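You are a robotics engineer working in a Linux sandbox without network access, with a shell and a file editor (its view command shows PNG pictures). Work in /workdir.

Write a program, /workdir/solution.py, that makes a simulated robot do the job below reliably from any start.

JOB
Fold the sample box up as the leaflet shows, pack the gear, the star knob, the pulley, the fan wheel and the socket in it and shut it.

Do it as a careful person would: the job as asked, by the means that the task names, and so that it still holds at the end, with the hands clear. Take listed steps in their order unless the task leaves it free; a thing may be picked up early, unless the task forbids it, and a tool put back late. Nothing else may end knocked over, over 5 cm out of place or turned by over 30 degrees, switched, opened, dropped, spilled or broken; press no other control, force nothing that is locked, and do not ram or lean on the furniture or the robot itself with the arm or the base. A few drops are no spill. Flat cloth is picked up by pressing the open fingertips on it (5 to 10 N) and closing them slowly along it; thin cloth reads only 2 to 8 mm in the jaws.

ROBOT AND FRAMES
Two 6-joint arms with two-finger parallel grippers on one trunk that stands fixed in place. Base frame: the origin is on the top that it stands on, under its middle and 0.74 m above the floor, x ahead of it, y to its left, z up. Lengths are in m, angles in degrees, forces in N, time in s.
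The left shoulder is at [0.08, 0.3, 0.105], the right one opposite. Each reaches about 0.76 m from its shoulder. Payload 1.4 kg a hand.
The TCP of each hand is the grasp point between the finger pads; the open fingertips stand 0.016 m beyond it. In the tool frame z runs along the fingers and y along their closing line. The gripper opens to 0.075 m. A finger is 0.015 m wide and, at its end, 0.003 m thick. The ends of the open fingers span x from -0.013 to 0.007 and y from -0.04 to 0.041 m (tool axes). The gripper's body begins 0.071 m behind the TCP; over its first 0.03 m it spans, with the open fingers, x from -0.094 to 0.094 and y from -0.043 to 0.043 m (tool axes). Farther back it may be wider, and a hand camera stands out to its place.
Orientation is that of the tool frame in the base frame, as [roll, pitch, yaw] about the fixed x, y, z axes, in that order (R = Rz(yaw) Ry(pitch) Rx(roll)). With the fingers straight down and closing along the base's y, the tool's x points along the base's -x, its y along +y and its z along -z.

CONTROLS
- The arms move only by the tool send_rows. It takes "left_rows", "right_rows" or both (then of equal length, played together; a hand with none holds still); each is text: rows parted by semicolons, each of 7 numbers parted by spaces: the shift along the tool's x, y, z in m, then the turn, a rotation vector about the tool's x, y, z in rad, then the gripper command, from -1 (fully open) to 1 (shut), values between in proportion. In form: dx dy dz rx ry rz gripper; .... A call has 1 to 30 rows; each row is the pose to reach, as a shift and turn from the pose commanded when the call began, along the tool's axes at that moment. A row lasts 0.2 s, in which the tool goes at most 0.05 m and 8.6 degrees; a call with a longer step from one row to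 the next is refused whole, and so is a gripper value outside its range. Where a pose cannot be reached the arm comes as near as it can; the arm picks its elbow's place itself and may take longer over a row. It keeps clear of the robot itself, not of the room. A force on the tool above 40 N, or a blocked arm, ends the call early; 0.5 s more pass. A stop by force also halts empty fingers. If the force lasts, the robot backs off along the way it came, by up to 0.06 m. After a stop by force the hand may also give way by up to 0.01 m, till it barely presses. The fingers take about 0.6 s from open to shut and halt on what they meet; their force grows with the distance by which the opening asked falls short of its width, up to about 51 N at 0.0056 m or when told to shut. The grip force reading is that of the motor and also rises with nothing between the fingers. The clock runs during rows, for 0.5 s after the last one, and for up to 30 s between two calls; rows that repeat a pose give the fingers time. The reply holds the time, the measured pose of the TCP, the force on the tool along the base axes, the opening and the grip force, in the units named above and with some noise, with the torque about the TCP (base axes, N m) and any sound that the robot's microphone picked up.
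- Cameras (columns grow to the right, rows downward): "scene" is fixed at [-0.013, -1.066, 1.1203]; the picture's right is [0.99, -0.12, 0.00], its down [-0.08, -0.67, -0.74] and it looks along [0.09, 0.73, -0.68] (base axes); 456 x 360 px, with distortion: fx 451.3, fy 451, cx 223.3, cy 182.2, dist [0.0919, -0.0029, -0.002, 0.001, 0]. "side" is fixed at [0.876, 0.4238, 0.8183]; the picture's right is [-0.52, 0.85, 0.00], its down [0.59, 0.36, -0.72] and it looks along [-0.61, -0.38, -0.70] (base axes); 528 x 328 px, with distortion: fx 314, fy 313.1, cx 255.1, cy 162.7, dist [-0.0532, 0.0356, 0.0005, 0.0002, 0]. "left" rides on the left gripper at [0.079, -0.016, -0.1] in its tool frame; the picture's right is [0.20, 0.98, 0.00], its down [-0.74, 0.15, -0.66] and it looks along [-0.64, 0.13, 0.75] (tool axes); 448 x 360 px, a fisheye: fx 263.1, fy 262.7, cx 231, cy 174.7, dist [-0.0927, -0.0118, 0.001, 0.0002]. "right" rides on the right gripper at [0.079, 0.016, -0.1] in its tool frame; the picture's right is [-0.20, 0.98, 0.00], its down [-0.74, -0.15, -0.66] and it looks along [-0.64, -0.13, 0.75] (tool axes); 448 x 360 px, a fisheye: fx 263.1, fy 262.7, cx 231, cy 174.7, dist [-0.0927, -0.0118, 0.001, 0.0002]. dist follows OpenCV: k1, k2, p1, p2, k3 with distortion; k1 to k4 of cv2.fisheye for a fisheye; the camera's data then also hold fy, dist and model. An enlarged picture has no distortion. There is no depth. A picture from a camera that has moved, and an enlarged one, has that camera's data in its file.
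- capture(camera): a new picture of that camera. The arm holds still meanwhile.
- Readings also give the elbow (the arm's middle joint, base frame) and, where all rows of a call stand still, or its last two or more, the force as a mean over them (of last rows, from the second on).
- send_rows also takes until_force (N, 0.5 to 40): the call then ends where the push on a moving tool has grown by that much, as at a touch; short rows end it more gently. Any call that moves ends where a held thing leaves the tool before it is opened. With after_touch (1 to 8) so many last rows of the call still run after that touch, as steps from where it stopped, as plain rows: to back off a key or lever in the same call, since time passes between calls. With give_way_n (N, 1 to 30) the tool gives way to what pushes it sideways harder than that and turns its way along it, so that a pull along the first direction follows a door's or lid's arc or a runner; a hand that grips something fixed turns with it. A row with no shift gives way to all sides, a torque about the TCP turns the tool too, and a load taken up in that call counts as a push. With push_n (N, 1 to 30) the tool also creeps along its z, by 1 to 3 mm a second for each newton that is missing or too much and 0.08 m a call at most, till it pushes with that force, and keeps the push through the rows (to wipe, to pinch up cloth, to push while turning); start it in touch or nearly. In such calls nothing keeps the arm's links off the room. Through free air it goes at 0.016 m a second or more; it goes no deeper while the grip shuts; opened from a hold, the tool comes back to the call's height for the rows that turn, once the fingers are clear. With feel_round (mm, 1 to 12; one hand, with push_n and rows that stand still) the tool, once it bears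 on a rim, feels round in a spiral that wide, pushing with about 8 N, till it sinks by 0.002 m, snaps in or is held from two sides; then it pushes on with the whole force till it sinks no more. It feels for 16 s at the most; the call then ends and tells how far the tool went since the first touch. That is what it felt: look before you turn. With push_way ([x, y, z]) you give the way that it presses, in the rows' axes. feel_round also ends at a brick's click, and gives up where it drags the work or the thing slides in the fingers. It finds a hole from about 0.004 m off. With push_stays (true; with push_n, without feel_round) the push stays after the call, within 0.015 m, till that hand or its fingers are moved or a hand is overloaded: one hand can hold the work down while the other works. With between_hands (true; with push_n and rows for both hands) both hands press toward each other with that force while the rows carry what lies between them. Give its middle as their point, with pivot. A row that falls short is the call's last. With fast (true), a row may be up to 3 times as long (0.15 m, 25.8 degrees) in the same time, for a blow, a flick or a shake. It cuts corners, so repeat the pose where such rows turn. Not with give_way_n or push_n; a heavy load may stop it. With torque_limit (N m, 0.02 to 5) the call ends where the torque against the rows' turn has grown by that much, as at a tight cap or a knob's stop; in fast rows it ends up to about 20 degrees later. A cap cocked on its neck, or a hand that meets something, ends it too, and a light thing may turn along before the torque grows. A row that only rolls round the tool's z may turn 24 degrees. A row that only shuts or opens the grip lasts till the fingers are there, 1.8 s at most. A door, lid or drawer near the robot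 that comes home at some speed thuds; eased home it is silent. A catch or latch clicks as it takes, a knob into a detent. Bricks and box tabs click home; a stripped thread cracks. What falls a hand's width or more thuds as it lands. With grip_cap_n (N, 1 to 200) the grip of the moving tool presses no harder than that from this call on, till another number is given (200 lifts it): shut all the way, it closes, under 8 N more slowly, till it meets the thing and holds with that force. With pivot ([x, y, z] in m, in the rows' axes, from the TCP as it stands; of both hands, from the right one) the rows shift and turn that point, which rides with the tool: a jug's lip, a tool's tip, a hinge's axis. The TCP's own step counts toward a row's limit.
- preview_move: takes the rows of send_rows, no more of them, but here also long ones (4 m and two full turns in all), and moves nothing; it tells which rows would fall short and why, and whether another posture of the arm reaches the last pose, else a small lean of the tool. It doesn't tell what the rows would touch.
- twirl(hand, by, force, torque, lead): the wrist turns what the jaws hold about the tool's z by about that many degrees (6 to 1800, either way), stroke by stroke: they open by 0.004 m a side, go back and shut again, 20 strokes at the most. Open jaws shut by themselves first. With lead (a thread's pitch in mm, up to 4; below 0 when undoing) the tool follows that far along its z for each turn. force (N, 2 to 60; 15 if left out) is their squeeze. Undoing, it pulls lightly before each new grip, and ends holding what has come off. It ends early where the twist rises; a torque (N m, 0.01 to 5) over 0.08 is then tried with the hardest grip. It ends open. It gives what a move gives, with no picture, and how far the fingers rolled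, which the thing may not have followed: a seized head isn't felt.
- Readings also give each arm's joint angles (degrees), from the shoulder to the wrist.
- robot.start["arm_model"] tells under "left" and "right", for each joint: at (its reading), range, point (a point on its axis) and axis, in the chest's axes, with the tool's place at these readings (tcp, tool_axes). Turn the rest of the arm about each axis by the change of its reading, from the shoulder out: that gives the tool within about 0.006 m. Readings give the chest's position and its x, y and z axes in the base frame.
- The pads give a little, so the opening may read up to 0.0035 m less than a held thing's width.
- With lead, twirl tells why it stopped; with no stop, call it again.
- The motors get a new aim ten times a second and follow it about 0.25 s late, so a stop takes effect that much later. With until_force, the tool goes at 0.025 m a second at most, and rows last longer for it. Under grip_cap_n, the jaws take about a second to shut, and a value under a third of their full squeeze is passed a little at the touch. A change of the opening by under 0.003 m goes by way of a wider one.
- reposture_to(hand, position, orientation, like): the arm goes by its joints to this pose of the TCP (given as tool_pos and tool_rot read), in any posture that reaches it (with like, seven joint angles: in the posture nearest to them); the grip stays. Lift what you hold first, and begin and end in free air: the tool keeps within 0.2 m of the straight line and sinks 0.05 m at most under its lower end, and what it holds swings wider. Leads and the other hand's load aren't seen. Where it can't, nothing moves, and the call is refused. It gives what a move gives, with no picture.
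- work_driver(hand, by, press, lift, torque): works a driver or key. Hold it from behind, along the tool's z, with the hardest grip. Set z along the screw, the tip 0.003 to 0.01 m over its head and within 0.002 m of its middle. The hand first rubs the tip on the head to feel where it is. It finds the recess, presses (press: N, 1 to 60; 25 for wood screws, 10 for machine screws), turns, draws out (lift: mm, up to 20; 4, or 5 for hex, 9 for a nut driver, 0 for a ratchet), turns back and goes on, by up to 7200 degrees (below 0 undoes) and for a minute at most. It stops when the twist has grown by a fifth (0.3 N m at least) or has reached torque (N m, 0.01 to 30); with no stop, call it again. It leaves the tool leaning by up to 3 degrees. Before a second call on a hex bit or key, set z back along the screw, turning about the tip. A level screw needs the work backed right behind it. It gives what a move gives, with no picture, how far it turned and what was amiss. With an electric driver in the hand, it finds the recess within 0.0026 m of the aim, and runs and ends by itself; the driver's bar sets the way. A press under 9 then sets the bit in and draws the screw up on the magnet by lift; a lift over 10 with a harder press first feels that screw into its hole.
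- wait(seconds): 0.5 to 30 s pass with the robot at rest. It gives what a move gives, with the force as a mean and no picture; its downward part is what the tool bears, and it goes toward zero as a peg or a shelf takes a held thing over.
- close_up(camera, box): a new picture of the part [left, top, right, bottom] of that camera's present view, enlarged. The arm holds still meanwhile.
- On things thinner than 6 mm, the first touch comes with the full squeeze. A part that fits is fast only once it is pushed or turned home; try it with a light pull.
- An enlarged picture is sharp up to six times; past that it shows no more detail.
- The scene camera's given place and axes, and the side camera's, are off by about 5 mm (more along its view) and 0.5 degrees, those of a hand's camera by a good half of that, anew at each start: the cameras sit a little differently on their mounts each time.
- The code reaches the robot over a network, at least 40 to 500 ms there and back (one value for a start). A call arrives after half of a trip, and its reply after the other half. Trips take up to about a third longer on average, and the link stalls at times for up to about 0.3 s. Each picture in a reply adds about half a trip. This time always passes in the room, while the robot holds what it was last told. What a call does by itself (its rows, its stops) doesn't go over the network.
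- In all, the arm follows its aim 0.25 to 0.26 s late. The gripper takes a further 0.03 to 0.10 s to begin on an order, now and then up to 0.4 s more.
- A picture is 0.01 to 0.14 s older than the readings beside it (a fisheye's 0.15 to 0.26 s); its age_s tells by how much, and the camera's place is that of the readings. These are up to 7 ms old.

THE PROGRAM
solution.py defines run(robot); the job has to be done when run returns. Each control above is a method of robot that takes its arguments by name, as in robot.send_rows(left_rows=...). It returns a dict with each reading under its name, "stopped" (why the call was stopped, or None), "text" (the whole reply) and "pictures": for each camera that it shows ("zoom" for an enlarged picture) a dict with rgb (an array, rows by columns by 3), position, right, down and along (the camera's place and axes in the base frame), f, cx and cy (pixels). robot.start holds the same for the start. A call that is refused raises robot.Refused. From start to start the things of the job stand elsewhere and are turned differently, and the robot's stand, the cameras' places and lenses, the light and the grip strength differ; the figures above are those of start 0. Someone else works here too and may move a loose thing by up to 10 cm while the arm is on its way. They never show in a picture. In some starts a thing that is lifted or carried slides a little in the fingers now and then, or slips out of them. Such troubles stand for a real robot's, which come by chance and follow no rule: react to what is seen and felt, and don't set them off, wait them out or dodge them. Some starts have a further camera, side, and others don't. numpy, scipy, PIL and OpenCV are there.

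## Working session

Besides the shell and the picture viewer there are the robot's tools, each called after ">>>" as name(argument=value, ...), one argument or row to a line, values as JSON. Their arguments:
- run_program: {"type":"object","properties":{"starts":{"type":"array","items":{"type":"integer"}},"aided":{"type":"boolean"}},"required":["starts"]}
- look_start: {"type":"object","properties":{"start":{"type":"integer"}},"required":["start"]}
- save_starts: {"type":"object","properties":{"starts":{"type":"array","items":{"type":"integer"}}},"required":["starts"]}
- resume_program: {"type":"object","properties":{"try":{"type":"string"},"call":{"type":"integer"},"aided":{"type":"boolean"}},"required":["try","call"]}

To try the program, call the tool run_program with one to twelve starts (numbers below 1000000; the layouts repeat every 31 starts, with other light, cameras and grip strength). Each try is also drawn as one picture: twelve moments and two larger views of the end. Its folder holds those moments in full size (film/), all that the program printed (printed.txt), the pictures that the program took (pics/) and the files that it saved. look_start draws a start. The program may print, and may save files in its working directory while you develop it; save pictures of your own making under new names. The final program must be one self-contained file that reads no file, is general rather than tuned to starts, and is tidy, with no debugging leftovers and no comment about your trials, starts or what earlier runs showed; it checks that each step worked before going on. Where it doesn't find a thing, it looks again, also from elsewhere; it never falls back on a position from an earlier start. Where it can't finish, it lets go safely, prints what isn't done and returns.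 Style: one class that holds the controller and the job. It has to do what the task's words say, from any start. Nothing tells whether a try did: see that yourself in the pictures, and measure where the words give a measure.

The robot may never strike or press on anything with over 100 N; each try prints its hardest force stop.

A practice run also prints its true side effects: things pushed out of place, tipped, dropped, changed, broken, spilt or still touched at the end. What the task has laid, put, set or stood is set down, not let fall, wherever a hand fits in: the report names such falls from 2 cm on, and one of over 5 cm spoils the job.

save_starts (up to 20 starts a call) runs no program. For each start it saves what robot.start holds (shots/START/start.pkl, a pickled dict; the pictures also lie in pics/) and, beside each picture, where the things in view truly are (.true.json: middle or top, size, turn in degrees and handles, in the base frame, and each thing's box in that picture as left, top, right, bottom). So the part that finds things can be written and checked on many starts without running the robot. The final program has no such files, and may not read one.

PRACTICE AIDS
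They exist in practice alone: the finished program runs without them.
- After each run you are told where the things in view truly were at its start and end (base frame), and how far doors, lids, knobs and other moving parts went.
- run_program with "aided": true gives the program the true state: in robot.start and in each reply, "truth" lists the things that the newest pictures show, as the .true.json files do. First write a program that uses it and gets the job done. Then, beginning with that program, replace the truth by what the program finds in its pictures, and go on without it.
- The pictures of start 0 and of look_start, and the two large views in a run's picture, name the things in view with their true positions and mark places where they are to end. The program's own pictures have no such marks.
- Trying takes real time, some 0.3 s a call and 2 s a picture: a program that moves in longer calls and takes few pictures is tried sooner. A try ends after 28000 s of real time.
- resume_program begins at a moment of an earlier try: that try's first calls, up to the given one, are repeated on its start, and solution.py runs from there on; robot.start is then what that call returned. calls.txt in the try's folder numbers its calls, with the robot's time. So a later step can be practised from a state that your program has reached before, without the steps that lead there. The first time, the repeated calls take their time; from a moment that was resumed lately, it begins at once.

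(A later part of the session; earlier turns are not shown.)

>>> run_program(
  starts=[0,2,3,5,12,18],
  aided=true,
)

```text
start 0: the program ran to its end; ended at 23 s after 16 calls; force stops 0; side effects: none; picture: runs/053_start0/film.png
truly, at the start (base frame, m): sample box middle [0.187, -0.006, 0.002], turned 45.0 degrees; gear middle [0.409, 0.382, 0.017], turned -132.0 degrees; sample box inside top [0.186, -0.004, 0.003], turned 45.0 degrees; star knob middle [0.355, 0.323, 0.017], turned -132.0 degrees; pulley middle [0.466, 0.33, 0.017], turned -132.0 degrees; fan wheel middle [0.413, 0.27, 0.017], turned -132.0 degrees; socket middle [0.524, 0.278, 0.017], turned -132.0 degrees; sample board middle [0.435, 0.304, 0.004], turned -132.0 degrees; sample box inner wall middle [0.293, -0.113, 0.002], turned to 0.0 degrees (shut 90.0, open 0.0); sample box wall top middle [0.275, -0.095, 0.002], turned to -0.0 degrees (shut 90.0, open 0.0); sample box right back ear middle [0.196, 0.141, 0.002], turned to 0.0 degrees (shut 90.0, open 0.0); sample box right side middle [0.265, 0.071, 0.002], turned to 0.0 degrees (shut 90.0, open 0.0); sample box left front ear middle [0.181, -0.155, 0.002], turned to -0.0 degrees (shut 90.0, open 0.0); sample box front wall middle [0.257, -0.076, 0.002], turned to -0.0 degrees (shut 90.0, open 0.0); sample box right lid wing middle [0.12, 0.204, 0.002], turned to 0.0 degrees (shut 90.0, open 0.0); sample box right front ear middle [0.336, -0.002, 0.002], turned to -0.0 degrees (shut 90.0, open 0.0)
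truly, at the end (base frame, m): sample box middle [0.187, -0.006, 0.002], turned 45.0 degrees; gear middle [0.409, 0.382, 0.017], turned -132.0 degrees; sample box inside top [0.186, -0.004, 0.003], turned 45.0 degrees; star knob middle [0.355, 0.323, 0.017], turned -132.0 degrees; pulley middle [0.466, 0.33, 0.017], turned -132.0 degrees; fan wheel middle [0.413, 0.27, 0.017], turned -132.0 degrees; socket middle [0.524, 0.278, 0.017], turned -132.0 degrees; sample box front wall middle [0.257, -0.076, 0.002], turned to -0.0 degrees (shut 90.0, open 0.0); sample box left side middle [0.11, -0.082, 0.002], turned to 0.0 degrees (shut 90.0, open 0.0); sample box wall top middle [0.275, -0.095, 0.002], turned to -0.0 degrees (shut 90.0, open 0.0); sample box right side middle [0.265, 0.071, 0.002], turned to 0.0 degrees (shut 90.0, open 0.0); sample box back wall middle [0.118, 0.065, 0.002], turned to -0.0 degrees (shut 90.0, open 0.0); sample box left front ear middle [0.181, -0.155, 0.002], turned to -0.0 degrees (shut 90.0, open 0.0); sample box inner wall middle [0.293, -0.113, 0.002], turned to 0.0 degrees (shut 90.0, open 0.0); sample box right front ear middle [0.336, -0.002, 0.002], turned to -0.0 degrees (shut 90.0, open 0.0); sample box left back ear middle [0.041, -0.012, 0.002], turned to 0.0 degrees (shut 90.0, open 0.0)
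truly, parts that move: sample box inner wall turns from 90 (shut) to 0 (open) degrees: 0 at the start, 0 to 0 on the way, 0 at the end; sample box wall top turns from 90 (shut) to 0 (open) degrees: -0 at the start, -0 to -0 on the way, -0 at the end; sample box right back ear turns from 90 (shut) to 0 (open) degrees: 0 at the start, 0 to 0 on the way, 0 at the end; sample box right side turns from 90 (shut) to 0 (open) degrees: 0 at the start, 0 to 0 on the way, 0 at the end; sample box left front ear turns from 90 (shut) to 0 (open) degrees: -0 at the start, -0 to -0 on the way, -0 at the end; sample box front wall turns from 90 (shut) to 0 (open) degrees: -0 at the start, -0 to -0 on the way, -0 at the end; sample box right lid wing turns from 90 (shut) to 0 (open) degrees: 0 at the start, 0 to 0 on the way, 0 at the end; sample box right front ear turns from 90 (shut) to 0 (open) degrees: -0 at the start, -0 to -0 on the way, -0 at the end
TROUBLE no free way for the left arm after None

start 2: the program ran to its end; ended at 986 s after 650 calls; force stops 0; side effects: none; picture: runs/053_start2/film.png
truly, at the start (base frame, m): sample box middle [0.229, 0.063, 0.002], turned 39.0 degrees; gear middle [0.513, 0.158, 0.017], turned 45.0 degrees; sample box inside top [0.227, 0.065, 0.003], turned 39.0 degrees; star knob middle [0.57, 0.215, 0.017], turned 45.0 degrees; pulley middle [0.458, 0.213, 0.017], turned 45.0 degrees; fan wheel middle [0.514, 0.27, 0.017], turned 45.0 degrees; socket middle [0.403, 0.268, 0.017], turned 45.0 degrees; sample board middle [0.49, 0.237, 0.004], turned 45.0 degrees; sample box right back ear middle [0.251, 0.209, 0.002], turned to 0.0 degrees (shut 90.0, open 0.0); sample box right side middle [0.313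, 0.132, 0.002], turned to 0.0 degrees (shut 90.0, open 0.0); sample box right lid wing middle [0.182, 0.278, 0.002], turned to 0.0 degrees (shut 90.0, open 0.0); sample box right front ear middle [0.377, 0.053, 0.002], turned to -0.0 degrees (shut 90.0, open 0.0); sample box inner wall middle [0.323, -0.054, 0.002], turned to 0.0 degrees (shut 90.0, open 0.0); sample box back wall middle [0.166, 0.141, 0.002], turned to -0.0 degrees (shut 90.0, open 0.0); sample box wall top middle [0.307, -0.034, 0.002], turned to -0.0 degrees (shut 90.0, open 0.0); sample box left front ear middle [0.208, -0.084, 0.002], turned to -0.0 degrees (shut 90.0, open 0.0)
truly, at the end (base frame, m): sample box middle [0.308, -0.035, 0.002], turned 0.0 degrees; sample box inside top [0.308, -0.033, 0.003], turned 0.0 degrees; star knob middle [0.354, 0.0, 0.012], turned 20.0 degrees; pulley middle [0.263, -0.057, 0.012], turned 12.0 degrees; fan wheel middle [0.349, -0.061, 0.012], turned 13.0 degrees; socket middle [0.308, -0.028, 0.012], turned 29.0 degrees; sample board middle [0.49, 0.237, 0.004], turned 45.0 degrees; sample box wall top middle [0.308, -0.108, 0.047], turned to 89.2 degrees (shut 90.0, open 0.0); sample box front wall middle [0.308, -0.111, 0.024], turned to 89.3 degrees (shut 90.0, open 0.0); sample box inner wall middle [0.308, -0.104, 0.024], turned to 89.9 degrees (shut 90.0, open 0.0); sample box lid flap middle [0.308, -0.1, 0.025], turned to 86.5 degrees (shut 90.0, open 0.0); sample box back wall middle [0.308, 0.043, 0.024], turned to 88.0 degrees (shut 90.0, open 0.0); sample box right back ear middle [0.369, 0.039, 0.024], turned to 89.4 degrees (shut 90.0, open 0.0); sample box lid middle [0.308, -0.028, 0.045], turned to 93.3 degrees (shut 90.0, open 0.0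); sample box left back ear middle [0.246, 0.039, 0.024], turned to 89.4 degrees (shut 90.0, open 0.0); sample box right side middle [0.395, -0.034, 0.024], turned to 89.3 degrees (shut 90.0, open 0.0)
truly, parts that move: sample box right back ear turns from 90 (shut) to 0 (open) degrees: 0 at the start, -22.2 to 142 on the way, 89.4 at the end; sample box right side turns from 90 (shut) to 0 (open) degrees: 0 at the start, 0 to 144 on the way, 89.3 at the end; sample box right lid wing turns from 90 (shut) to 0 (open) degrees: 0 at the start, 0 to 169 on the way, 96.2 at the end; sample box right front ear turns from 90 (shut) to 0 (open) degrees: -0 at the start, -22.2 to 128.1 on the way, 89.6 at the end; sample box inner wall turns from 90 (shut) to 0 (open) degrees: 0 at the start, 0 to 106.8 on the way, 89.9 at the end; sample box back wall turns from 90 (shut) to 0 (open) degrees: -0 at the start, -0.3 to 90.6 on the way, 88 at the end; sample box wall top turns from 90 (shut) to 0 (open) degrees: -0 at the start, -0 to 102.8 on the way, 89.2 at the end; sample box left front ear turns from 90 (shut) to 0 (open) degrees: -0 at the start, -16 to 138 on the way, 89.6 at the end
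DONE after shut the lid

start 3: the program ran to its end; ended at 598 s after 417 calls; force stops 0; side effects: none; picture: runs/053_start3/film.png
truly, at the start (base frame, m): sample box middle [0.214, 0.042, 0.002], turned 62.0 degrees; gear middle [0.636, 0.298, 0.017], turned 138.0 degrees; sample box inside top [0.213, 0.042, 0.003], turned 62.0 degrees; star knob middle [0.576, 0.351, 0.017], turned 138.0 degrees; pulley middle [0.584, 0.24, 0.017], turned 138.0 degrees; fan wheel middle [0.524, 0.293, 0.017], turned 138.0 degrees; socket middle [0.531, 0.182, 0.017], turned 138.0 degrees; sample board middle [0.558, 0.271, 0.004], turned 138.0 degrees; sample box right side middle [0.266, 0.138, 0.002], turned to 0.0 degrees (shut 90.0, open 0.0); sample box right front ear middle [0.356, 0.09, 0.002], turned to -0.0 degrees (shut 90.0, open 0.0); sample box left front ear middle [0.253, -0.103, 0.002], turned to -0.0 degrees (shut 90.0, open 0.0); sample box right back ear middle [0.179, 0.184, 0.002], turned to 0.0 degrees (shut 90.0, open 0.0); sample box inner wall middle [0.347, -0.029, 0.002], turned to 0.0 degrees (shut 90.0, open 0.0); sample box wall top middle [0.325, -0.017, 0.002], turned to -0.0 degrees (shut 90.0, open 0.0); sample box front wall middle [0.302, -0.005, 0.002], turned to -0.0 degrees (shut 90.0, open 0.0); sample box right lid wing middle [0.088, 0.221, 0.002], turned to 0.0 degrees (shut 90.0, open 0.0)
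truly, at the end (base frame, m): sample box middle [0.309, -0.02, 0.002], turned 45.0 degrees; gear middle [0.636, 0.298, 0.017], turned 138.0 degrees; sample box inside top [0.308, -0.019, 0.003], turned 45.0 degrees; star knob middle [0.576, 0.351, 0.017], turned 138.0 degrees; pulley middle [0.584, 0.24, 0.017], turned 138.0 degrees; fan wheel middle [0.524, 0.293, 0.017], turned 138.0 degrees; socket middle [0.531, 0.182, 0.017], turned 138.0 degrees; sample box inner wall middle [0.377, -0.087, 0.064], turned to 6.4 degrees (shut 90.0, open 0.0); sample box back wall middle [0.239, 0.05, 0.002], turned to 0.0 degrees (shut 90.0, open 0.0); sample box left back ear middle [0.176, -0.015, 0.024], turned to -0.7 degrees (shut 90.0, open 0.0); sample box wall top middle [0.383, -0.093, 0.04], turned to 52.3 degrees (shut 90.0, open 0.0); sample box right back ear middle [0.302, 0.113, 0.024], turned to -0.8 degrees (shut 90.0, open 0.0); sample box left side middle [0.247, -0.083, 0.024], turned to 83.6 degrees (shut 90.0, open 0.0); sample box right side middle [0.372, 0.043, 0.024], turned to 84.1 degrees (shut 90.0, open 0.0); sample box front wall middle [0.374, -0.084, 0.019], turned to 51.6 degrees (shut 90.0, open 0.0); sample box left front ear middle [0.322, -0.117, 0.027], turned to 82.2 degrees (shut 90.0, open 0.0)
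truly, parts that move: sample box right side turns from 90 (shut) to 0 (open) degrees: 0 at the start, 0 to 140.9 on the way, 84.1 at the end; sample box right front ear turns from 90 (shut) to 0 (open) degrees: -0 at the start, -13.6 to 144.5 on the way, 82.6 at the end; sample box left front ear turns from 90 (shut) to 0 (open) degrees: -0 at the start, -13 to 136.8 on the way, 82.2 at the end; sample box right back ear turns from 90 (shut) to 0 (open) degrees: 0 at the start, -13.6 to 0.1 on the way, -0.8 at the end; sample box inner wall turns from 90 (shut) to 0 (open) degrees: 0 at the start, 0 to 14.5 on the way, 6.4 at the end; sample box wall top turns from 90 (shut) to 0 (open) degrees: -0 at the start, -0 to 100.3 on the way, 52.3 at the end; sample box front wall turns from 90 (shut) to 0 (open) degrees: -0 at the start, -0 to 92.1 on the way, 51.6 at the end; sample box right lid wing turns from 90 (shut) to 0 (open) degrees: 0 at the start, 0 to 0 on the way, 0 at the end
TROUBLE could not roll the inner wall home after raise the front wall

start 5: the program ran to its end; ended at 802 s after 594 calls; force stops 0; side effects: none; picture: runs/053_start5/film.png
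truly, at the start (base frame, m): sample box middle [0.263, 0.068, 0.002], turned 36.0 degrees; gear middle [0.454, 0.228, 0.017], turned 24.0 degrees; sample box inside top [0.262, 0.07, 0.003], turned 36.0 degrees; star knob middle [0.527, 0.26, 0.017], turned 24.0 degrees; pulley middle [0.423, 0.299, 0.017], turned 24.0 degrees; fan wheel middle [0.496, 0.331, 0.017], turned 24.0 degrees; socket middle [0.391, 0.371, 0.017], turned 24.0 degrees; sample board middle [0.462, 0.31, 0.004], turned 24.0 degrees; sample box right back ear middle [0.295, 0.212, 0.002], turned to 0.0 degrees (shut 90.0, open 0.0); sample box right lid wing middle [0.23, 0.285, 0.002], turned to 0.0 degrees (shut 90.0, open 0.0); sample box right side middle [0.352, 0.132, 0.002], turned to 0.0 degrees (shut 90.0, open 0.0); sample box back wall middle [0.206, 0.149, 0.002], turned to -0.0 degrees (shut 90.0, open 0.0); sample box inner wall middle [0.351, -0.054, 0.002], turned to 0.0 degrees (shut 90.0, open 0.0); sample box right front ear middle [0.411, 0.049, 0.002], turned to -0.0 degrees (shut 90.0, open 0.0); sample box lid middle [0.151, 0.225, 0.002], turned to 0.0 degrees (shut 90.0, open 0.0); sample box wall top middle [0.336, -0.034, 0.002], turned to -0.0 degrees (shut 90.0, open 0.0)
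truly, at the end (base frame, m): sample box middle [0.312, -0.031, 0.002], turned 0.0 degrees; gear middle [0.262, 0.002, 0.012], turned 50.0 degrees; sample box inside top [0.312, -0.029, 0.003], turned 0.0 degrees; star knob middle [0.355, 0.002, 0.012], turned 20.0 degrees; pulley middle [0.263, -0.061, 0.012], turned 34.0 degrees; fan wheel middle [0.352, -0.059, 0.012], turned 26.0 degrees; socket middle [0.309, -0.023, 0.012], turned 31.0 degrees; sample board middle [0.462, 0.31, 0.004], turned 24.0 degrees; sample box wall top middle [0.312, -0.105, 0.047], turned to 90.7 degrees (shut 90.0, open 0.0); sample box front wall middle [0.312, -0.108, 0.024], turned to 89.3 degrees (shut 90.0, open 0.0); sample box inner wall middle [0.312, -0.101, 0.024], turned to 88.4 degrees (shut 90.0, open 0.0); sample box right front ear middle [0.37, -0.104, 0.024], turned to 89.6 degrees (shut 90.0, open 0.0); sample box lid flap middle [0.312, -0.097, 0.025], turned to 86.3 degrees (shut 90.0, open 0.0); sample box left front ear middle [0.254, -0.105, 0.024], turned to 89.6 degrees (shut 90.0, open 0.0); sample box back wall middle [0.311, 0.046, 0.024], turned to 88.1 degrees (shut 90.0, open 0.0); sample box right back ear middle [0.372, 0.043, 0.024], turned to 89.4 degrees (shut 90.0, open 0.0)
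truly, parts that move: sample box right back ear turns from 90 (shut) to 0 (open) degrees: 0 at the start, -13.8 to 149 on the way, 89.4 at the end; sample box right lid wing turns from 90 (shut) to 0 (open) degrees: 0 at the start, 0 to 154.4 on the way, 88.2 at the end; sample box right side turns from 90 (shut) to 0 (open) degrees: 0 at the start, 0 to 141.1 on the way, 89.2 at the end; sample box back wall turns from 90 (shut) to 0 (open) degrees: -0 at the start, -0.2 to 90.6 on the way, 88.1 at the end; sample box inner wall turns from 90 (shut) to 0 (open) degrees: 0 at the start, 0 to 107.1 on the way, 88.4 at the end; sample box right front ear turns from 90 (shut) to 0 (open) degrees: -0 at the start, -13.8 to 145 on the way, 89.6 at the end; sample box lid turns from 90 (shut) to 0 (open) degrees: 0 at the start, -0.3 to 93.5 on the way, 93.5 at the end; sample box wall top turns from 90 (shut) to 0 (open) degrees: -0 at the start, -0 to 100.7 on the way, 90.7 at the end
DONE after shut the lid

start 12: the program ran to its end; ended at 541 s after 416 calls; force stops 0; side effects: none; picture: runs/053_start12/film.png
truly, at the start (base frame, m): sample box middle [0.217, 0.013, 0.002], turned 49.0 degrees; gear middle [0.346, 0.405, 0.017], turned -136.0 degrees; sample box inside top [0.215, 0.014, 0.003], turned 49.0 degrees; star knob middle [0.289, 0.349, 0.017], turned -136.0 degrees; pulley middle [0.401, 0.35, 0.017], turned -136.0 degrees; fan wheel middle [0.344, 0.294, 0.017], turned -136.0 degrees; socket middle [0.456, 0.294, 0.017], turned -136.0 degrees; sample board middle [0.368, 0.326, 0.004], turned -136.0 degrees; sample box inner wall middle [0.331, -0.085, 0.002], turned to 0.0 degrees (shut 90.0, open 0.0); sample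 box right side middle [0.288, 0.096, 0.002], turned to 0.0 degrees (shut 90.0, open 0.0); sample box right back ear middle [0.213, 0.16, 0.002], turned to 0.0 degrees (shut 90.0, open 0.0); sample box left front ear middle [0.223, -0.136, 0.002], turned to -0.0 degrees (shut 90.0, open 0.0); sample box wall top middle [0.312, -0.068, 0.002], turned to -0.0 degrees (shut 90.0, open 0.0); sample box right front ear middle [0.365, 0.03, 0.002], turned to -0.0 degrees (shut 90.0, open 0.0); sample box front wall middle [0.292, -0.052, 0.002], turned to -0.0 degrees (shut 90.0, open 0.0); sample box right lid wing middle [0.132, 0.216, 0.002], turned to 0.0 degrees (shut 90.0, open 0.0)
truly, at the end (base frame, m): sample box middle [0.308, -0.018, 0.002], turned 45.0 degrees; gear middle [0.346, 0.405, 0.017], turned -136.0 degrees; sample box inside top [0.307, -0.016, 0.003], turned 45.0 degrees; star knob middle [0.289, 0.349, 0.017], turned -136.0 degrees; pulley middle [0.401, 0.35, 0.017], turned -136.0 degrees; fan wheel middle [0.344, 0.294, 0.017], turned -136.0 degrees; socket middle [0.456, 0.294, 0.017], turned -136.0 degrees; sample box inner wall middle [0.376, -0.085, 0.065], turned to 5.0 degrees (shut 90.0, open 0.0); sample box right back ear middle [0.3, 0.115, 0.024], turned to -0.8 degrees (shut 90.0, open 0.0); sample box back wall middle [0.237, 0.052, 0.002], turned to 0.0 degrees (shut 90.0, open 0.0); sample box right side middle [0.37, 0.046, 0.024], turned to 84.0 degrees (shut 90.0, open 0.0); sample box wall top middle [0.382, -0.09, 0.04], turned to 52.4 degrees (shut 90.0, open 0.0); sample box front wall middle [0.372, -0.081, 0.019], turned to 51.9 degrees (shut 90.0, open 0.0); sample box left front ear middle [0.32, -0.114, 0.026],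 turned to 83.3 degrees (shut 90.0, open 0.0); sample box right front ear middle [0.405, -0.028, 0.027], turned to 82.7 degrees (shut 90.0, open 0.0); sample box left back ear middle [0.173, -0.014, 0.024], turned to -7.7 degrees (shut 90.0, open 0.0)
truly, parts that move: sample box inner wall turns from 90 (shut) to 0 (open) degrees: 0 at the start, 0 to 12.2 on the way, 5 at the end; sample box right side turns from 90 (shut) to 0 (open) degrees: 0 at the start, 0 to 141.3 on the way, 84 at the end; sample box right back ear turns from 90 (shut) to 0 (open) degrees: 0 at the start, -14.2 to 0.1 on the way, -0.8 at the end; sample box left front ear turns from 90 (shut) to 0 (open) degrees: -0 at the start, -19.5 to 138.9 on the way, 83.3 at the end; sample box wall top turns from 90 (shut) to 0 (open) degrees: -0 at the start, -0 to 101.8 on the way, 52.4 at the end; sample box right front ear turns from 90 (shut) to 0 (open) degrees: -0 at the start, -14.2 to 144.8 on the way, 82.7 at the end; sample box front wall turns from 90 (shut) to 0 (open) degrees: -0 at the start, -0 to 91.9 on the way, 51.9 at the end; sample box right lid wing turns from 90 (shut) to 0 (open) degrees: 0 at the start, 0 to 0 on the way, 0 at the end
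TROUBLE could not roll the inner wall home after raise the front wall

start 18: the program ran to its end; ended at 638 s after 419 calls; force stops 0; side effects: none; picture: runs/053_start18/film.png
truly, at the start (base frame, m): sample box middle [0.227, 0.026, 0.002], turned 13.0 degrees; gear middle [0.428, 0.408, 0.017], turned -109.0 degrees; sample box inside top [0.227, 0.028, 0.003], turned 13.0 degrees; star knob middle [0.402, 0.332, 0.017], turned -109.0 degrees; pulley middle [0.502, 0.383, 0.017], turned -109.0 degrees; fan wheel middle [0.476, 0.307, 0.017], turned -109.0 degrees; socket middle [0.576, 0.357, 0.017], turned -109.0 degrees; sample board middle [0.483, 0.347, 0.004], turned -109.0 degrees; sample box right lid wing middle [0.28, 0.239, 0.002], turned to 0.0 degrees (shut 90.0, open 0.0); sample box right back ear middle [0.311, 0.147, 0.002], turned to 0.0 degrees (shut 90.0, open 0.0); sample box inner wall middle [0.262, -0.121, 0.002], turned to 0.0 degrees (shut 90.0, open 0.0); sample box lid middle [0.184, 0.214, 0.002], turned to 0.0 degrees (shut 90.0, open 0.0); sample box lid flap middle [0.163, 0.301, 0.002], turned to 0.0 degrees (shut 90.0, open 0.0); sample box wall top middle [0.256, -0.096, 0.002], turned to -0.0 degrees (shut 90.0, open 0.0); sample box right front ear middle [0.357, -0.049, 0.002], turned to -0.0 degrees (shut 90.0, open 0.0); sample box right side middle [0.334, 0.051, 0.002], turned to 0.0 degrees (shut 90.0, open 0.0)
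truly, at the end (base frame, m): sample box middle [0.309, -0.018, 0.002], turned 45.0 degrees; gear middle [0.428, 0.408, 0.017], turned -109.0 degrees; sample box inside top [0.307, -0.017, 0.003], turned 45.0 degrees; star knob middle [0.402, 0.332, 0.017], turned -109.0 degrees; pulley middle [0.502, 0.383, 0.017], turned -109.0 degrees; fan wheel middle [0.476, 0.307, 0.017], turned -109.0 degrees; socket middle [0.576, 0.357, 0.017], turned -109.0 degrees; sample box inner wall middle [0.374, -0.084, 0.064], turned to 10.6 degrees (shut 90.0, open 0.0); sample box back wall middle [0.239, 0.052, 0.002], turned to 0.0 degrees (shut 90.0, open 0.0); sample box wall top middle [0.382, -0.091, 0.04], turned to 53.2 degrees (shut 90.0, open 0.0); sample box right back ear middle [0.302, 0.115, 0.024], turned to -0.7 degrees (shut 90.0, open 0.0); sample box left back ear middle [0.176, -0.011, 0.024], turned to -0.6 degrees (shut 90.0, open 0.0); sample box left front ear middle [0.32, -0.115, 0.027], turned to 82.8 degrees (shut 90.0, open 0.0); sample box right side middle [0.372, 0.045, 0.024], turned to 82.9 degrees (shut 90.0, open 0.0); sample box left side middle [0.246, -0.081, 0.024], turned to 84.2 degrees (shut 90.0, open 0.0); sample box front wall middle [0.373, -0.082, 0.019], turned to 51.8 degrees (shut 90.0, open 0.0)
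truly, parts that move: sample box right lid wing turns from 90 (shut) to 0 (open) degrees: 0 at the start, 0 to 0.1 on the way, 0 at the end; sample box right back ear turns from 90 (shut) to 0 (open) degrees: 0 at the start, -10.6 to 0.1 on the way, -0.7 at the end; sample box inner wall turns from 90 (shut) to 0 (open) degrees: 0 at the start, 0 to 17.4 on the way, 10.6 at the end; sample box lid turns from 90 (shut) to 0 (open) degrees: 0 at the start, -0.2 to 0.2 on the way, -0.1 at the end; sample box lid flap turns from 90 (shut) to 0 (open) degrees: 0 at the start, 0 to 0 on the way, -0 at the end; sample box wall top turns from 90 (shut) to 0 (open) degrees: -0 at the start, -0 to 103.3 on the way, 53.2 at the end; sample box right front ear turns from 90 (shut) to 0 (open) degrees: -0 at the start, -10.7 to 129.1 on the way, 81.8 at the end; sample box right side turns from 90 (shut) to 0 (open) degrees: 0 at the start, 0 to 139.5 on the way, 82.9 at the end
TROUBLE could not roll the inner wall home after raise the front wall
```

View /workdir/runs/053_start5/film.png

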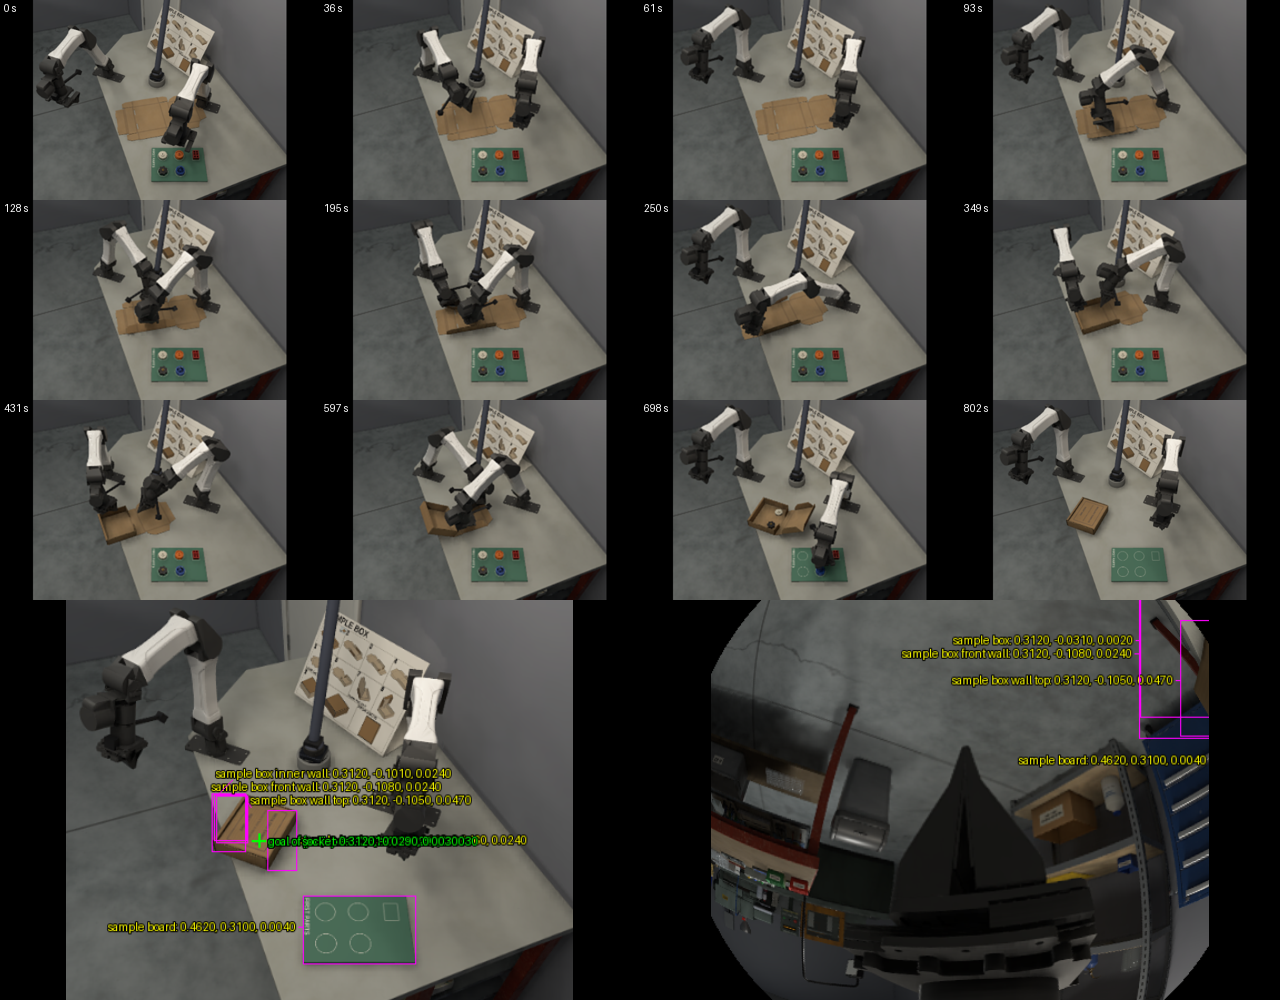

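```bash
cd /workdir; for s in 2 5 3 12 18; do echo "== $s"; grep -A22 "MARK.*crease the inner" runs/053_start$s/dev.txt | grep -v "look  |\|holder\|MARK" | cut -c1-150 ; done
```

```text
== 2
  plan fw m0.80: r (-1, 30, 0) | l stay [-0.1 51]
202 lift r at [0.7 -78 35] lag [-0.7 -0.6 5.2] F [-1.2 -2.8 -0.4] w 0.1 fw=91 lfe=99 rfe=100 rs=78 wt=46
206 look fw=48 lfe=79 | err box [0.8 -0.8] -0.0  share 0.90 cpu 0.2
  plan ls rs lfe rfe fw wt iw m0.80: r (-1, 30, 0) | l stay [-0.4 52]
210 look rfe=77 | err box [0.7 -0.8] -0.0 rfe-4 share 0.89 cpu 0.1
213 upright r at [0.6 -71 54] lag [-0.6 -0.7 0.5] F [-1.9 1.1 0.9] w 32.9 fw=84 lfe=94 rfe=95 wt=59
215 roll r at [0.6 -66 52] lag [-0.6 -3.0 -0.8] F [-0.5 -2.8 1.0] w 33.1 fw=88 iw=4 lfe=101 rfe=102 rs=81 wt=65
217 roll r at [1.2 -63 47] lag [-1.2 -4.4 0.4] F [-3.1 -1.4 3.6] w 33.1 fw=91 iw=7 lfe=103 rs=86 wt=77
219 roll r at [0.9 -64 44] lag [-0.9 -3.9 -0.3] F [0.5 -1.1 5.0] w 33.1 lfe=99 rfe=99 rs=89 wt=87
221 roll r at [1.1 -65 39] lag [-1.1 -3.2 0.5] F [-1.9 -1.1 4.1] w 33.1 iw=11 lfe=92 rfe=90 wt=97
223 roll r at [1.0 -65 35] lag [-1.0 -3.7 -0.6] F [0.3 -0.9 8.5] w 33.1 iw=18 lfe=90
225 roll r at [0.2 -62 29] lag [-0.2 -5.7 0.7] F [2.0 -0.3 5.6] w 32.9 iw=26
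227 down r at [1.5 -62 9.4] lag [-1.5 -0.1 -1.8] F [-0.6 -0.1 2.5] w 33.5 iw=47
229 shut r at [1.6 -74 8.7] lag [-1.6 2.0 -1.2] F [3.5 -0.3 6.2] w 8.3 iw=106 wt=73
  >> 232 heard: click, click
233 press r at [-1.5 -72 45] lag [1.5 -0.2 4.1] F [-0.3 -0.3 23] w 0.0 iw=88 wt=90
237 look fw=89 | err box [0.9 -1.3] -0.1  share 0.91 cpu 0.1
== 5
  plan fw m0.80: r (-1, 30, 0) | l stay [-0.2 50]
202 lift r at [-0.2 -78 36] lag [0.2 -0.7 3.7] F [0.5 -4.5 -0.5] w 0.0 fw=91 lfe=97 ls=81 rfe=98 wt=46
206 look fw=48 lfe=79 | err box [0.3 -1.3] -0.1 ls+4 rs+3 share 0.81 cpu 0.3
  plan ls rs lfe rfe fw wt iw m0.80: r (-1, 30, 0) | l stay [-0.2 50]
214 upright r at [0.2 -71 56] lag [-0.2 -1.2 -0.9] F [-2.4 0.0 0.8] w 32.9 fw=85 lfe=92 rfe=93 wt=56
216 roll r at [0.6 -65 53] lag [-0.6 -3.8 -1.1] F [1.6 -1.6 1.9] w 32.9 fw=89 iw=4 lfe=98 rfe=100 rs=82 wt=65
218 roll r at [0.9 -63 49] lag [-0.9 -4.7 -1.7] F [-1.8 0.7 3.5] w 32.9 fw=90 iw=6 lfe=100 rfe=103 rs=85 wt=75
220 roll r at [1.1 -63 45] lag [-1.1 -4.4 -0.9] F [-2.3 -0.4 4.9] w 32.9 iw=8 lfe=98 rfe=100 rs=89 wt=87
222 roll r at [1.0 -64 39] lag [-1.0 -3.5 0.3] F [3.1 -1.6 6.1] w 32.9 iw=12 lfe=92 rfe=93 wt=98
224 roll r at [0.8 -65 36] lag [-0.8 -3.4 -1.6] F [0.6 -0.4 9.7] w 32.9 iw=19
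226 roll r at [1.0 -64 30] lag [-1.0 -4.0 -0.8] F [-0.1 1.1 7.8] w 33.1 iw=28 rfe=91
228 down r at [1.6 -61 10.9] lag [-1.6 -1.2 -3.3] F [0.3 0.3 4.4] w 33.3 iw=47 lfe=90 rfe=90
230 shut r at [1.9 -73 11.1] lag [-1.9 1.2 -3.5] F [-4.8 0.2 2.2] w 8.6 iw=107 wt=73
  >> 233 heard: click, click
234 press r at [-3.4 -71 46] lag [3.4 -0.8 3.9] F [-1.4 -0.1 23] w 0.0 iw=88 wt=90
238 look fw=89 | err box [0.5 -1.5] 0.1  share 0.83 cpu 0.1
== 3
  plan fw m0.80: r (-1, 30, 0) | l stay [-0.4 49]
201 lift r at [1.0 -78 37] lag [-1.0 -0.7 3.5] F [-1.8 -0.7 0.3] w 0.0 fw=91 lfe=100 rfe=98 wt=46
205 look fw=50 lfe=78 | err box [0.8 -0.1] -0.2  share 0.90 cpu 0.2
  plan ls rs lfe rfe fw wt iw m0.80: r (-1, 30, 0) | l stay [-0.5 49]
209 look rfe=82 | err box [0.8 0.3] -0.1  share 0.87 cpu 0.1
213 upright r at [0.5 -69 59] lag [-0.5 -2.9 -4.2] F [-3.4 0.9 3.8] w 33.1 fw=86 lfe=94 rfe=92
215 roll r at [0.7 -62 56] lag [-0.7 -6.6 -4.1] F [0.8 -2.5 5.0] w 33.1 fw=90 iw=3 lfe=101 rfe=99 wt=56
217 roll r at [1.1 -61 50] lag [-1.1 -7.0 -3.1] F [3.2 -1.6 7.9] w 33.0 iw=6 rs=84 wt=69
219 roll r at [1.3 -63 46] lag [-1.3 -4.7 -2.4] F [-3.5 0.1 7.0] w 33.0 fw=87 lfe=94 rfe=93 rs=87 wt=85
221 roll r at [1.2 -65 43] lag [-1.2 -3.2 -3.8] F [-3.3 -0.8 13.1] w 32.9 fw=83 iw=8 lfe=89 rfe=89 wt=92
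223 roll r at [0.8 -66 42] lag [-0.8 -2.2 -7.3] F [-2.0 0.2 23] w 32.8 fw=81 rs=89 wt=95
229 look fw=51 iw=6 lfe=82 rfe=82 rs=84 wt=52 | err box [1.0 0.8] -0.1 iw+7 fw-4 lfe-4 share 0.81 cpu 0.3
roll the inner wall home: the inner wall is caught on the ears
230 station [303 -14.4] 45 merit 1.00 
  plan ls rs lfe rfe fw wt iw m0.80: r (-1, 30, 0) | l (180, 30, -50) [0.0 50]
235 look ls=83 | err box [0.9 0.6] -0.0 iw+5 share 0.86 cpu 0.1
== 12
  plan fw m0.80: r (-1, 30, 0) | l stay [-0.4 49]
202 lift r at [0.9 -78 35] lag [-0.9 -0.5 4.7] F [-1.2 -3.9 -1.8] w 0.0 fw=91 lfe=99 rfe=99 wt=46
206 look fw=47 lfe=79 | err box [0.6 -0.3] 0.2 rs+4 share 0.81 cpu 0.2
  plan ls rs lfe rfe fw wt iw m0.80: r (-1, 30, 0) | l stay [-0.7 48]
210 look rfe=82 | err box [0.4 -0.2] 0.1 rs+3 share 0.85 cpu 0.1
214 upright r at [0.5 -69 60] lag [-0.5 -2.6 -4.9] F [-2.8 -0.5 4.3] w 32.4 fw=87 lfe=93 rfe=92
216 roll r at [0.7 -62 56] lag [-0.7 -6.8 -4.3] F [-2.9 -1.7 5.6] w 32.8 fw=91 iw=6 lfe=100 rfe=99 wt=52
218 roll r at [1.1 -61 51] lag [-1.1 -6.7 -3.7] F [-3.0 -0.2 8.5] w 33.0 rs=84 wt=68
220 roll r at [1.2 -64 47] lag [-1.2 -3.6 -2.8] F [-2.7 0.0 10.0] w 33.0 fw=85 lfe=91 rfe=91 rs=88 wt=87
222 roll r at [0.9 -65 44] lag [-0.9 -3.0 -4.7] F [-1.1 -1.0 15.6] w 33.0 fw=83 iw=8 lfe=89 rfe=89 wt=93
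224 roll r at [0.4 -66 43] lag [-0.4 -2.0 -8.1] F [-1.9 -0.5 25] w 32.9 rs=89
230 look fw=50 iw=5 lfe=83 rfe=82 rs=84 wt=52 | err box [-0.1 0.3] 0.2 lfe-5 share 0.85 cpu 0.3
roll the inner wall home: the inner wall is caught on the ears
231 station [303 -14.6] 46 merit 1.00 
  plan ls rs lfe rfe fw wt iw m0.80: r (-1, 30, 0) | l (180, 30, -50) [0.0 50]
236 look ls=85 | err box [0.1 -1.4] 0.2 lfe-5 share 0.90 cpu 0.1
== 18
  plan fw m0.80: r (-1, 30, 0) | l stay [0.2 49]
204 lift r at [0.4 -78 34] lag [-0.4 -0.5 6.0] F [1.3 -8.2 0.5] w 0.1 fw=92 lfe=102 rfe=102 rs=77 wt=46
208 look fw=46 lfe=78 | err box [1.2 0.8] -0.2 ls+4 share 0.80 cpu 0.2
  plan ls rs lfe rfe fw wt iw m0.80: r (-1, 30, 0) | l stay [0.2 48]
212 look rfe=75 | err box [1.3 0.5] -0.0 rfe-5 share 0.85 cpu 0.1
216 upright r at [0.2 -69 61] lag [-0.2 -3.4 -6.1] F [-1.8 -0.6 5.5] w 32.6 fw=89 lfe=97 rfe=99
218 roll r at [0.0 -62 57] lag [-0.0 -6.7 -5.5] F [-1.9 -3.8 8.1] w 32.6 fw=92 lfe=104 rfe=105 rs=79 wt=55
220 roll r at [0.5 -61 52] lag [-0.5 -6.8 -4.6] F [0.7 -3.5 13.0] w 33.0 iw=5 lfe=107 rfe=107 rs=83 wt=68
222 roll r at [0.3 -64 47] lag [-0.3 -3.6 -3.6] F [-3.5 -0.7 12.2] w 33.0 fw=85 lfe=95 rfe=94 rs=88 wt=86
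224 roll r at [-0.0 -67 45] lag [0.0 -0.8 -5.5] F [-3.5 -0.1 18.4] w 32.9 fw=81 iw=8 lfe=89 rfe=89 rs=89 wt=95
226 roll r at [-1.6 -68 43] lag [1.6 -1.0 -8.1] F [-1.2 -0.2 25] w 32.9 
232 look fw=51 lfe=82 rfe=81 rs=82 wt=53 | err box [0.9 1.4] -0.4 iw+9 fw-6 lfe-6 rfe-11 rs-3 share 0.76 cpu 0.3
roll the inner wall home: the inner wall is caught on the ears
233 station [304 -14.4] 45 merit 1.00 
  plan ls rs lfe rfe fw wt iw m0.80: r (-1, 30, 0) | l (180, 30, -50) [0.0 50]
238 look ls=84 | err box [1.5 0.7] -0.2 ls+3 iw+9 rfe-11 lfe-6 share 0.78 cpu 0.1
```

```bash
cd /workdir; sed -n '/MARK.*roll the inner/,$p' runs/053_start2/dev.txt | grep -v "look  | err box [^a-z]*share\|holder" | cut -c1-165
```

```text
== MARK 237 roll the inner wall home t=383 cpu=15
237 station [368 -78] 45 merit 0.28 
237 station [346 -99] 45 merit 0.25 
237 station [389 -57] 45 merit 0.28 
237 station [325 -120] 45 merit 0.00 
237 station [410 -36] 45 merit 0.20 
237 station [304 -141] 45 merit 0.00 
237 station [431 -14.4] 45 merit -0.19 
237 station [283 -163] 45 merit 0.00 
  plan  m1.00: r ('left side', 0, 1, 0) 
243 look ls=89 | err box [0.6 -1.0] -0.0  share 0.88 cpu 0.1
246 pinch r at [-86 0.1 25] lag [-0.3 -0.0 -0.9] F [0.6 -1.2 -0.4] w 2.4 
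  plan lbe m0.21: r (270, 0, 28, -15) | l (135, 15, -50) [50 20]
264 over r at [-64 44 14.7] lag [3.3 2.1 1.4] F [2.5 2.1 -0.1] w 0.0 lbe=149
269 look lbe=86 | err box [-0.2 -0.6] -0.1  share 0.91 cpu 0.2
== MARK 269 fold the left back ear t=448 cpu=27
  plan rbe m-0.02: l (150, 0, 28, -15) | r (225, 15, -50) [-50 20]
282 over l at [52 66 17.8] lag [-8.4 -8.0 0.5] F [-0.8 9.1 2.4] w 0.3 rbe=140 rs=91
287 look moved [-0.7 -2.1] -2 rbe=80 | err box [0.1 -0.6] -0.1  share 0.81 cpu 0.2
== MARK 287 fold the right back ear t=481 cpu=28
  plan f bw m0.72: r (62, -1, 42, 0) | l (160, 44, -95) [0.0 110]
298 look moved [-0.9 -3.8] -0  | err box [0.6 -0.6] 0.2  share 0.89 cpu 0.1
301 lift r at [1.7 -45 67] lag [-1.7 -0.3 0.2] F [1.0 -3.8 -2.0] w 0.0 bw=30 f=30
303 lift r at [2.0 5.5 119] lag [-2.0 -1.7 0.8] F [1.3 -2.4 -1.4] w 0.0 bw=53 f=59 l=5 rbe=86
305 lift r at [0.0 80 140] lag [-0.0 -2.4 -0.0] F [1.0 -3.4 1.0] w 0.0 bw=93 f=93 lbe=90 l=0 rbe=90
310 look bw=42 f=42 lbe=85 rbe=85 | err box [0.6 -0.5] 0.3 lbe+3 share 0.84 cpu 0.4
== MARK 310 fold the back wall t=518 cpu=29
  plan llw m1.00: l (1, 0, 28) 
321 nip 67.9 51.3 0.0 
326 nip 68.3 40.9 0.1 
331 nip 68.3 42.8 0.0 
336 nip 68.3 48.3 6.0 
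342 look moved [0.8 -1.2] -2 bw=38 f=38 llw=31 | err box [0.8 -0.9] 0.0 llw-5 share 0.89 cpu 0.2
== MARK 342 lift the left lid wing t=577 cpu=30
  plan rlw m1.00: l (-1, 0, 28) 
352 nip 62.7 59.9 9.0 
357 nip 66.2 52.0 5.8 
363 look rlw=30 | err box [0.3 -1.0] 0.0  share 0.84 cpu 0.2
== MARK 363 lift the right lid wing t=607 cpu=30
  plan lf m0.28: l (-1, 0, 22) 
373 nip 62.4 47.5 0.0 
378 nip 63.8 54.9 5.5 
384 look moved [-0.7 2.7] 0 bw=36 f=36 lf=23 | err box [0.5 -0.8] -0.4  share 0.88 cpu 0.2
== MARK 384 lift the lid flap t=637 cpu=30
  plan llw m0.32: r (-1, 12, 18, -22) | l (135, 15, 50) [40 225]
394 look rs=89 | err box [0.3 -0.5] -0.2 lbe+3 share 0.93 cpu 0.1
399 over r at [-60 181 9.9] lag [1.8 1.1 3.1] F [0.1 1.9 4.2] w 0.0 llw=163
404 look llw=95 | err box [0.5 -0.8] 0.1 rlw-3 share 0.92 cpu 0.2
== MARK 404 fold the left lid wing t=667 cpu=31
  plan rlw m0.73: l (-1, 24, 18, 0) | r (0, 0, 95) [-40 165]
410 look  | err box [0.5 -0.8] -0.1 lbe+3 share 0.92 cpu 0.1
421 over l at [61 205 10.4] lag [-2.7 -0.5 2.7] F [2.6 -0.9 3.2] w 0.0 rlw=165
426 look rlw=96 | err box [0.4 -0.8] -0.3  share 0.91 cpu 0.2
== MARK 426 fold the right lid wing t=701 cpu=32
  plan lf m1.00: l (1, 12, 0, 0) | r (225, 15, 0) [0.0 155]
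432 look  | err box [0.4 -0.7] -0.1 rbe+3 lbe+3 share 0.94 cpu 0.1
437 look  | err box [0.4 -1.0] -0.1 rbe+3 share 0.87 cpu 0.1
444 over l at [-0.4 257 30] lag [0.4 5.1 -1.9] F [-0.4 0.2 2.8] w 0.0 lf=106
449 look lf=60 | err box [0.4 -1.1] -0.1 rbe+4 share 0.85 cpu 0.2
== MARK 449 fold the lid flap t=737 cpu=33
449 station [310 -25] 0 merit 0.00 
449 station [310 -25] 40 merit 0.82 
  plan  m0.85: r ('front wall', 0, 1, -15) 
458 pinch r at [1.0 -30 108] lag [-1.0 -2.0 -0.2] F [1.0 -0.9 -0.1] w 9.0 moved [-0.2 4.1] 0 iw=90
465 look moved [0.2 -11.7] 1 f=0 lf=63 | err box [0.6 -0.5] -0.2  share 0.71 cpu 0.1
  plan  m0.95: l (np.float64(437.39484888322744), 24) 
478 look moved [15.3 -68] -7 bw=39 | err box [0.0 -1.0] -0.2  share 0.71 cpu 0.5
pack the gear: the box has been moved
478 station [310 -25] 0 merit 0.48 
478 station [310 -25] 40 merit 0.83 
  plan  m1.00: r ('left side', 0, 1, 0) 
486 pinch r at [-86 -0.1 22] lag [0.3 0.2 1.5] F [0.2 -0.2 -0.3] w 2.4 
493 look moved [2.4 -1.9] -0  | err box [0.3 -0.6] -0.4 lbe+3 share 0.69 cpu 0.1
  plan  m0.97: l (np.float64(438.29974310547857), 24) 
498 look  | err box [0.3 -0.7] -0.4 lbe+3 share 0.69 cpu 0.1
499 spot gear True g [10.0 -9.2] in box [270 15.3] z [0.008, 0.026] tilt 0
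502 picked l at [273 2.2 13.2] lag [-1.1 -0.3 -0.3] F [2.9 -2.3 1.4] w 38.1 
507 put l at [-45 33 10.3] lag [-1.4 0.5 -1.8] F [0.2 -0.8 0.6] w 38.1 
510 spot gear True g [-2.2 -5.7] in box [-34 34] z [0.003, 0.021] tilt 0
513 look  | err box [0.8 -0.7] -0.4 lbe+3 share 0.83 cpu 0.1
== MARK 513 pack the gear t=810 cpu=36
  plan  m0.53: l (np.float64(-194.64000926918325), 36) 
517 spot star knob True sk [3.3 1.0] in box [350 22] z [0.008, 0.026] tilt 0
520 picked l at [354 21 14.9] lag [-1.0 -0.2 -0.9] F [4.9 -5.7 0.9] w 37.6 
524 put l at [47 34 13.3] lag [-0.7 -0.8 -0.7] F [0.1 4.8 -0.8] w 37.6 
527 spot star knob True sk [3.2 3.0] in box [45 35] z [0.003, 0.021] tilt 0
530 look  | err box [0.7 -0.6] -0.4 lbe+3 share 0.83 cpu 0.1
== MARK 530 pack the star knob t=834 cpu=37
  plan  m0.97: l (np.float64(68.77958474522546), 24) 
534 look lf=60 | err box [0.6 -0.6] -0.4  share 0.79 cpu 0.1
535 spot pulley True p [5.4 -3.9] in box [262 92] z [0.008, 0.026] tilt 0
538 picked l at [265 87 14.2] lag [-0.9 -1.1 -1.2] F [-1.3 0.7 0.2] w 39.1 
542 put l at [-47 -27 8.5] lag [0.9 -1.8 -0.1] F [0.8 5.5 -1.1] w 39.1 
545 spot pulley True p [4.0 -6.6] in box [-45 -21] z [0.003, 0.021] tilt 0
548 look  | err box [0.7 -0.6] -0.4 lbe+3 share 0.79 cpu 0.1
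== MARK 548 pack the pulley t=858 cpu=37
  plan  m1.00: l (np.float64(157.7662457296343), 24) 
552 spot fan wheel True fw [9.1 3.4] in box [342 100] z [0.008, 0.026] tilt 0
555 picked l at [352 97 13.2] lag [-0.9 -0.1 -0.3] F [-1.3 -0.6 0.1] w 38.8 
559 put l at [47 -29 9.6] lag [-1.5 0.4 -1.1] F [0.1 1.6 -0.7] w 38.8 
562 spot fan wheel True fw [5.0 1.6] in box [41 -26] z [0.003, 0.021] tilt 0
565 look  | err box [0.8 -0.8] -0.4 lbe+3 share 0.88 cpu 0.1
== MARK 565 pack the fan wheel t=881 cpu=38
  plan  m1.22: l (np.float64(89.05179720158054), 12) 
570 spot socket True s [5.3 -0.7] yaw 8 in box [255 169] z [0.008, 0.026] tilt 0
573 picked l at [259 167 12.4] lag [-0.7 -1.4 -0.7] F [0.2 0.7 0.5] w 39.6 
577 put l at [-0.0 1.8 7.9] lag [0.0 0.2 -0.7] F [0.5 0.4 1.5] w 39.6 
580 spot socket True s [7.0 -2.8] yaw -2 in box [-0.9 7.0] z [0.003, 0.021] tilt 0
583 look  | err box [0.7 -0.7] -0.3 lbe+3 share 0.83 cpu 0.1
== MARK 583 pack the socket t=903 cpu=38
583 station [314 -25] 39 merit 0.00 
583 station [310 -25] 0 merit 0.80 
  plan  m0.60: r ('front wall', -30, 1, -30) 
588 look  | err box [0.8 -0.8] -0.3 lbe+3 share 0.88 cpu 0.1
591 pinch r at [30 -75 23] lag [-0.4 1.5 1.5] F [-0.2 -0.2 0.2] w 9.0 
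597 look moved [-2.5 0.1] 0 wt=88 | err box [1.3 -0.5] -0.1  share 0.87 cpu 0.1
  plan bw l lf m0.90: l (-1, 15, 0) | r (-1, 0, 0) [0.0 -72]
601 look  | err box [1.2 -0.4] -0.1 lf-3 share 0.88 cpu 0.1
606 look  | err box [1.1 0.2] -0.2 lf-3 share 0.78 cpu 0.1
608 rise l at [0.6 98 165] lag [-0.6 -0.1 -0.4] F [-0.4 1.6 -1.5] w 0.0 l=4
610 over l at [0.2 85 128] lag [-0.2 0.9 -2.6] F [-2.4 0.8 0.3] w 0.0 bw=84
612 over l at [-2.4 88 72] lag [2.4 1.7 -3.5] F [0.1 1.2 2.9] w 45.7 bw=89 lbe=89 rbe=89
614 over l at [-2.7 65 56] lag [2.7 2.7 -1.3] F [-0.4 3.1 3.9] w 48.8 l=37
616 over l at [-2.9 61 53] lag [2.9 3.4 -0.7] F [-0.3 2.7 1.0] w 48.0 l=52
618 over l at [-3.2 58 49] lag [3.2 3.4 -0.4] F [-0.9 3.3 2.0] w 45.0 l=67
620 relax l at [-1.0 62 48] lag [1.0 -0.6 0.8] F [1.4 -1.6 2.4] w 45.0 
624 look lf=58 | err box [1.1 -0.6] -0.1 lbe-4 rbe-6 share 0.89 cpu 0.1
626 tuck r at [-0.0 -72 91] lag [0.0 -0.5 -0.1] F [-1.2 -1.2 1.0] w 0.0 
628 tuck r at [-1.1 -67 79] lag [1.1 -0.4 3.2] F [1.4 -2.9 1.7] w 0.0 bw=87 l=73 lf=72
630 tuck r at [-1.1 -59 77] lag [1.1 -1.7 2.2] F [-2.7 -5.0 -0.4] w 0.0 lf=97
632 tuck r at [-1.4 -53 74] lag [1.4 -4.0 -0.3] F [2.3 -6.1 0.9] w 0.0 bw=85 l=76 lf=119
634 tuck r at [-2.0 -53 65] lag [2.0 -6.5 -2.3] F [0.1 -2.3 1.1] w 0.0 lf=116
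636 tuck r at [-1.7 -54 53] lag [1.7 -7.9 -2.6] F [-0.4 -0.7 1.2] w 0.0 lf=112
638 clasp l at [-1.9 53 48] lag [1.9 6.5 -4.3] F [-1.4 6.1 8.5] w 42.0 moved [-0.4 -7.0] -0 bw=90 lf=135
640 free r at [-2.0 -52 82] lag [2.0 -0.4 0.1] F [1.9 0.9 -0.8] w 0.0 moved [-0.4 -8.0] -0 l=78 lf=96
642 press r at [-1.7 -53 45] lag [1.7 1.0 2.1] F [-0.4 -0.2 3.5] w 0.0 moved [-0.4 -8.0] -0 bw=88 l=93 lf=86
648 look moved [-0.4 -8.0] -0  | err box [0.7 -0.7] 0.1 l-4 lbe-4 rbe-5 share 0.82 cpu 0.3
== MARK 648 shut the lid t=979 cpu=41
DONE
end n 650 t 986 real 1843 cpu 41
```

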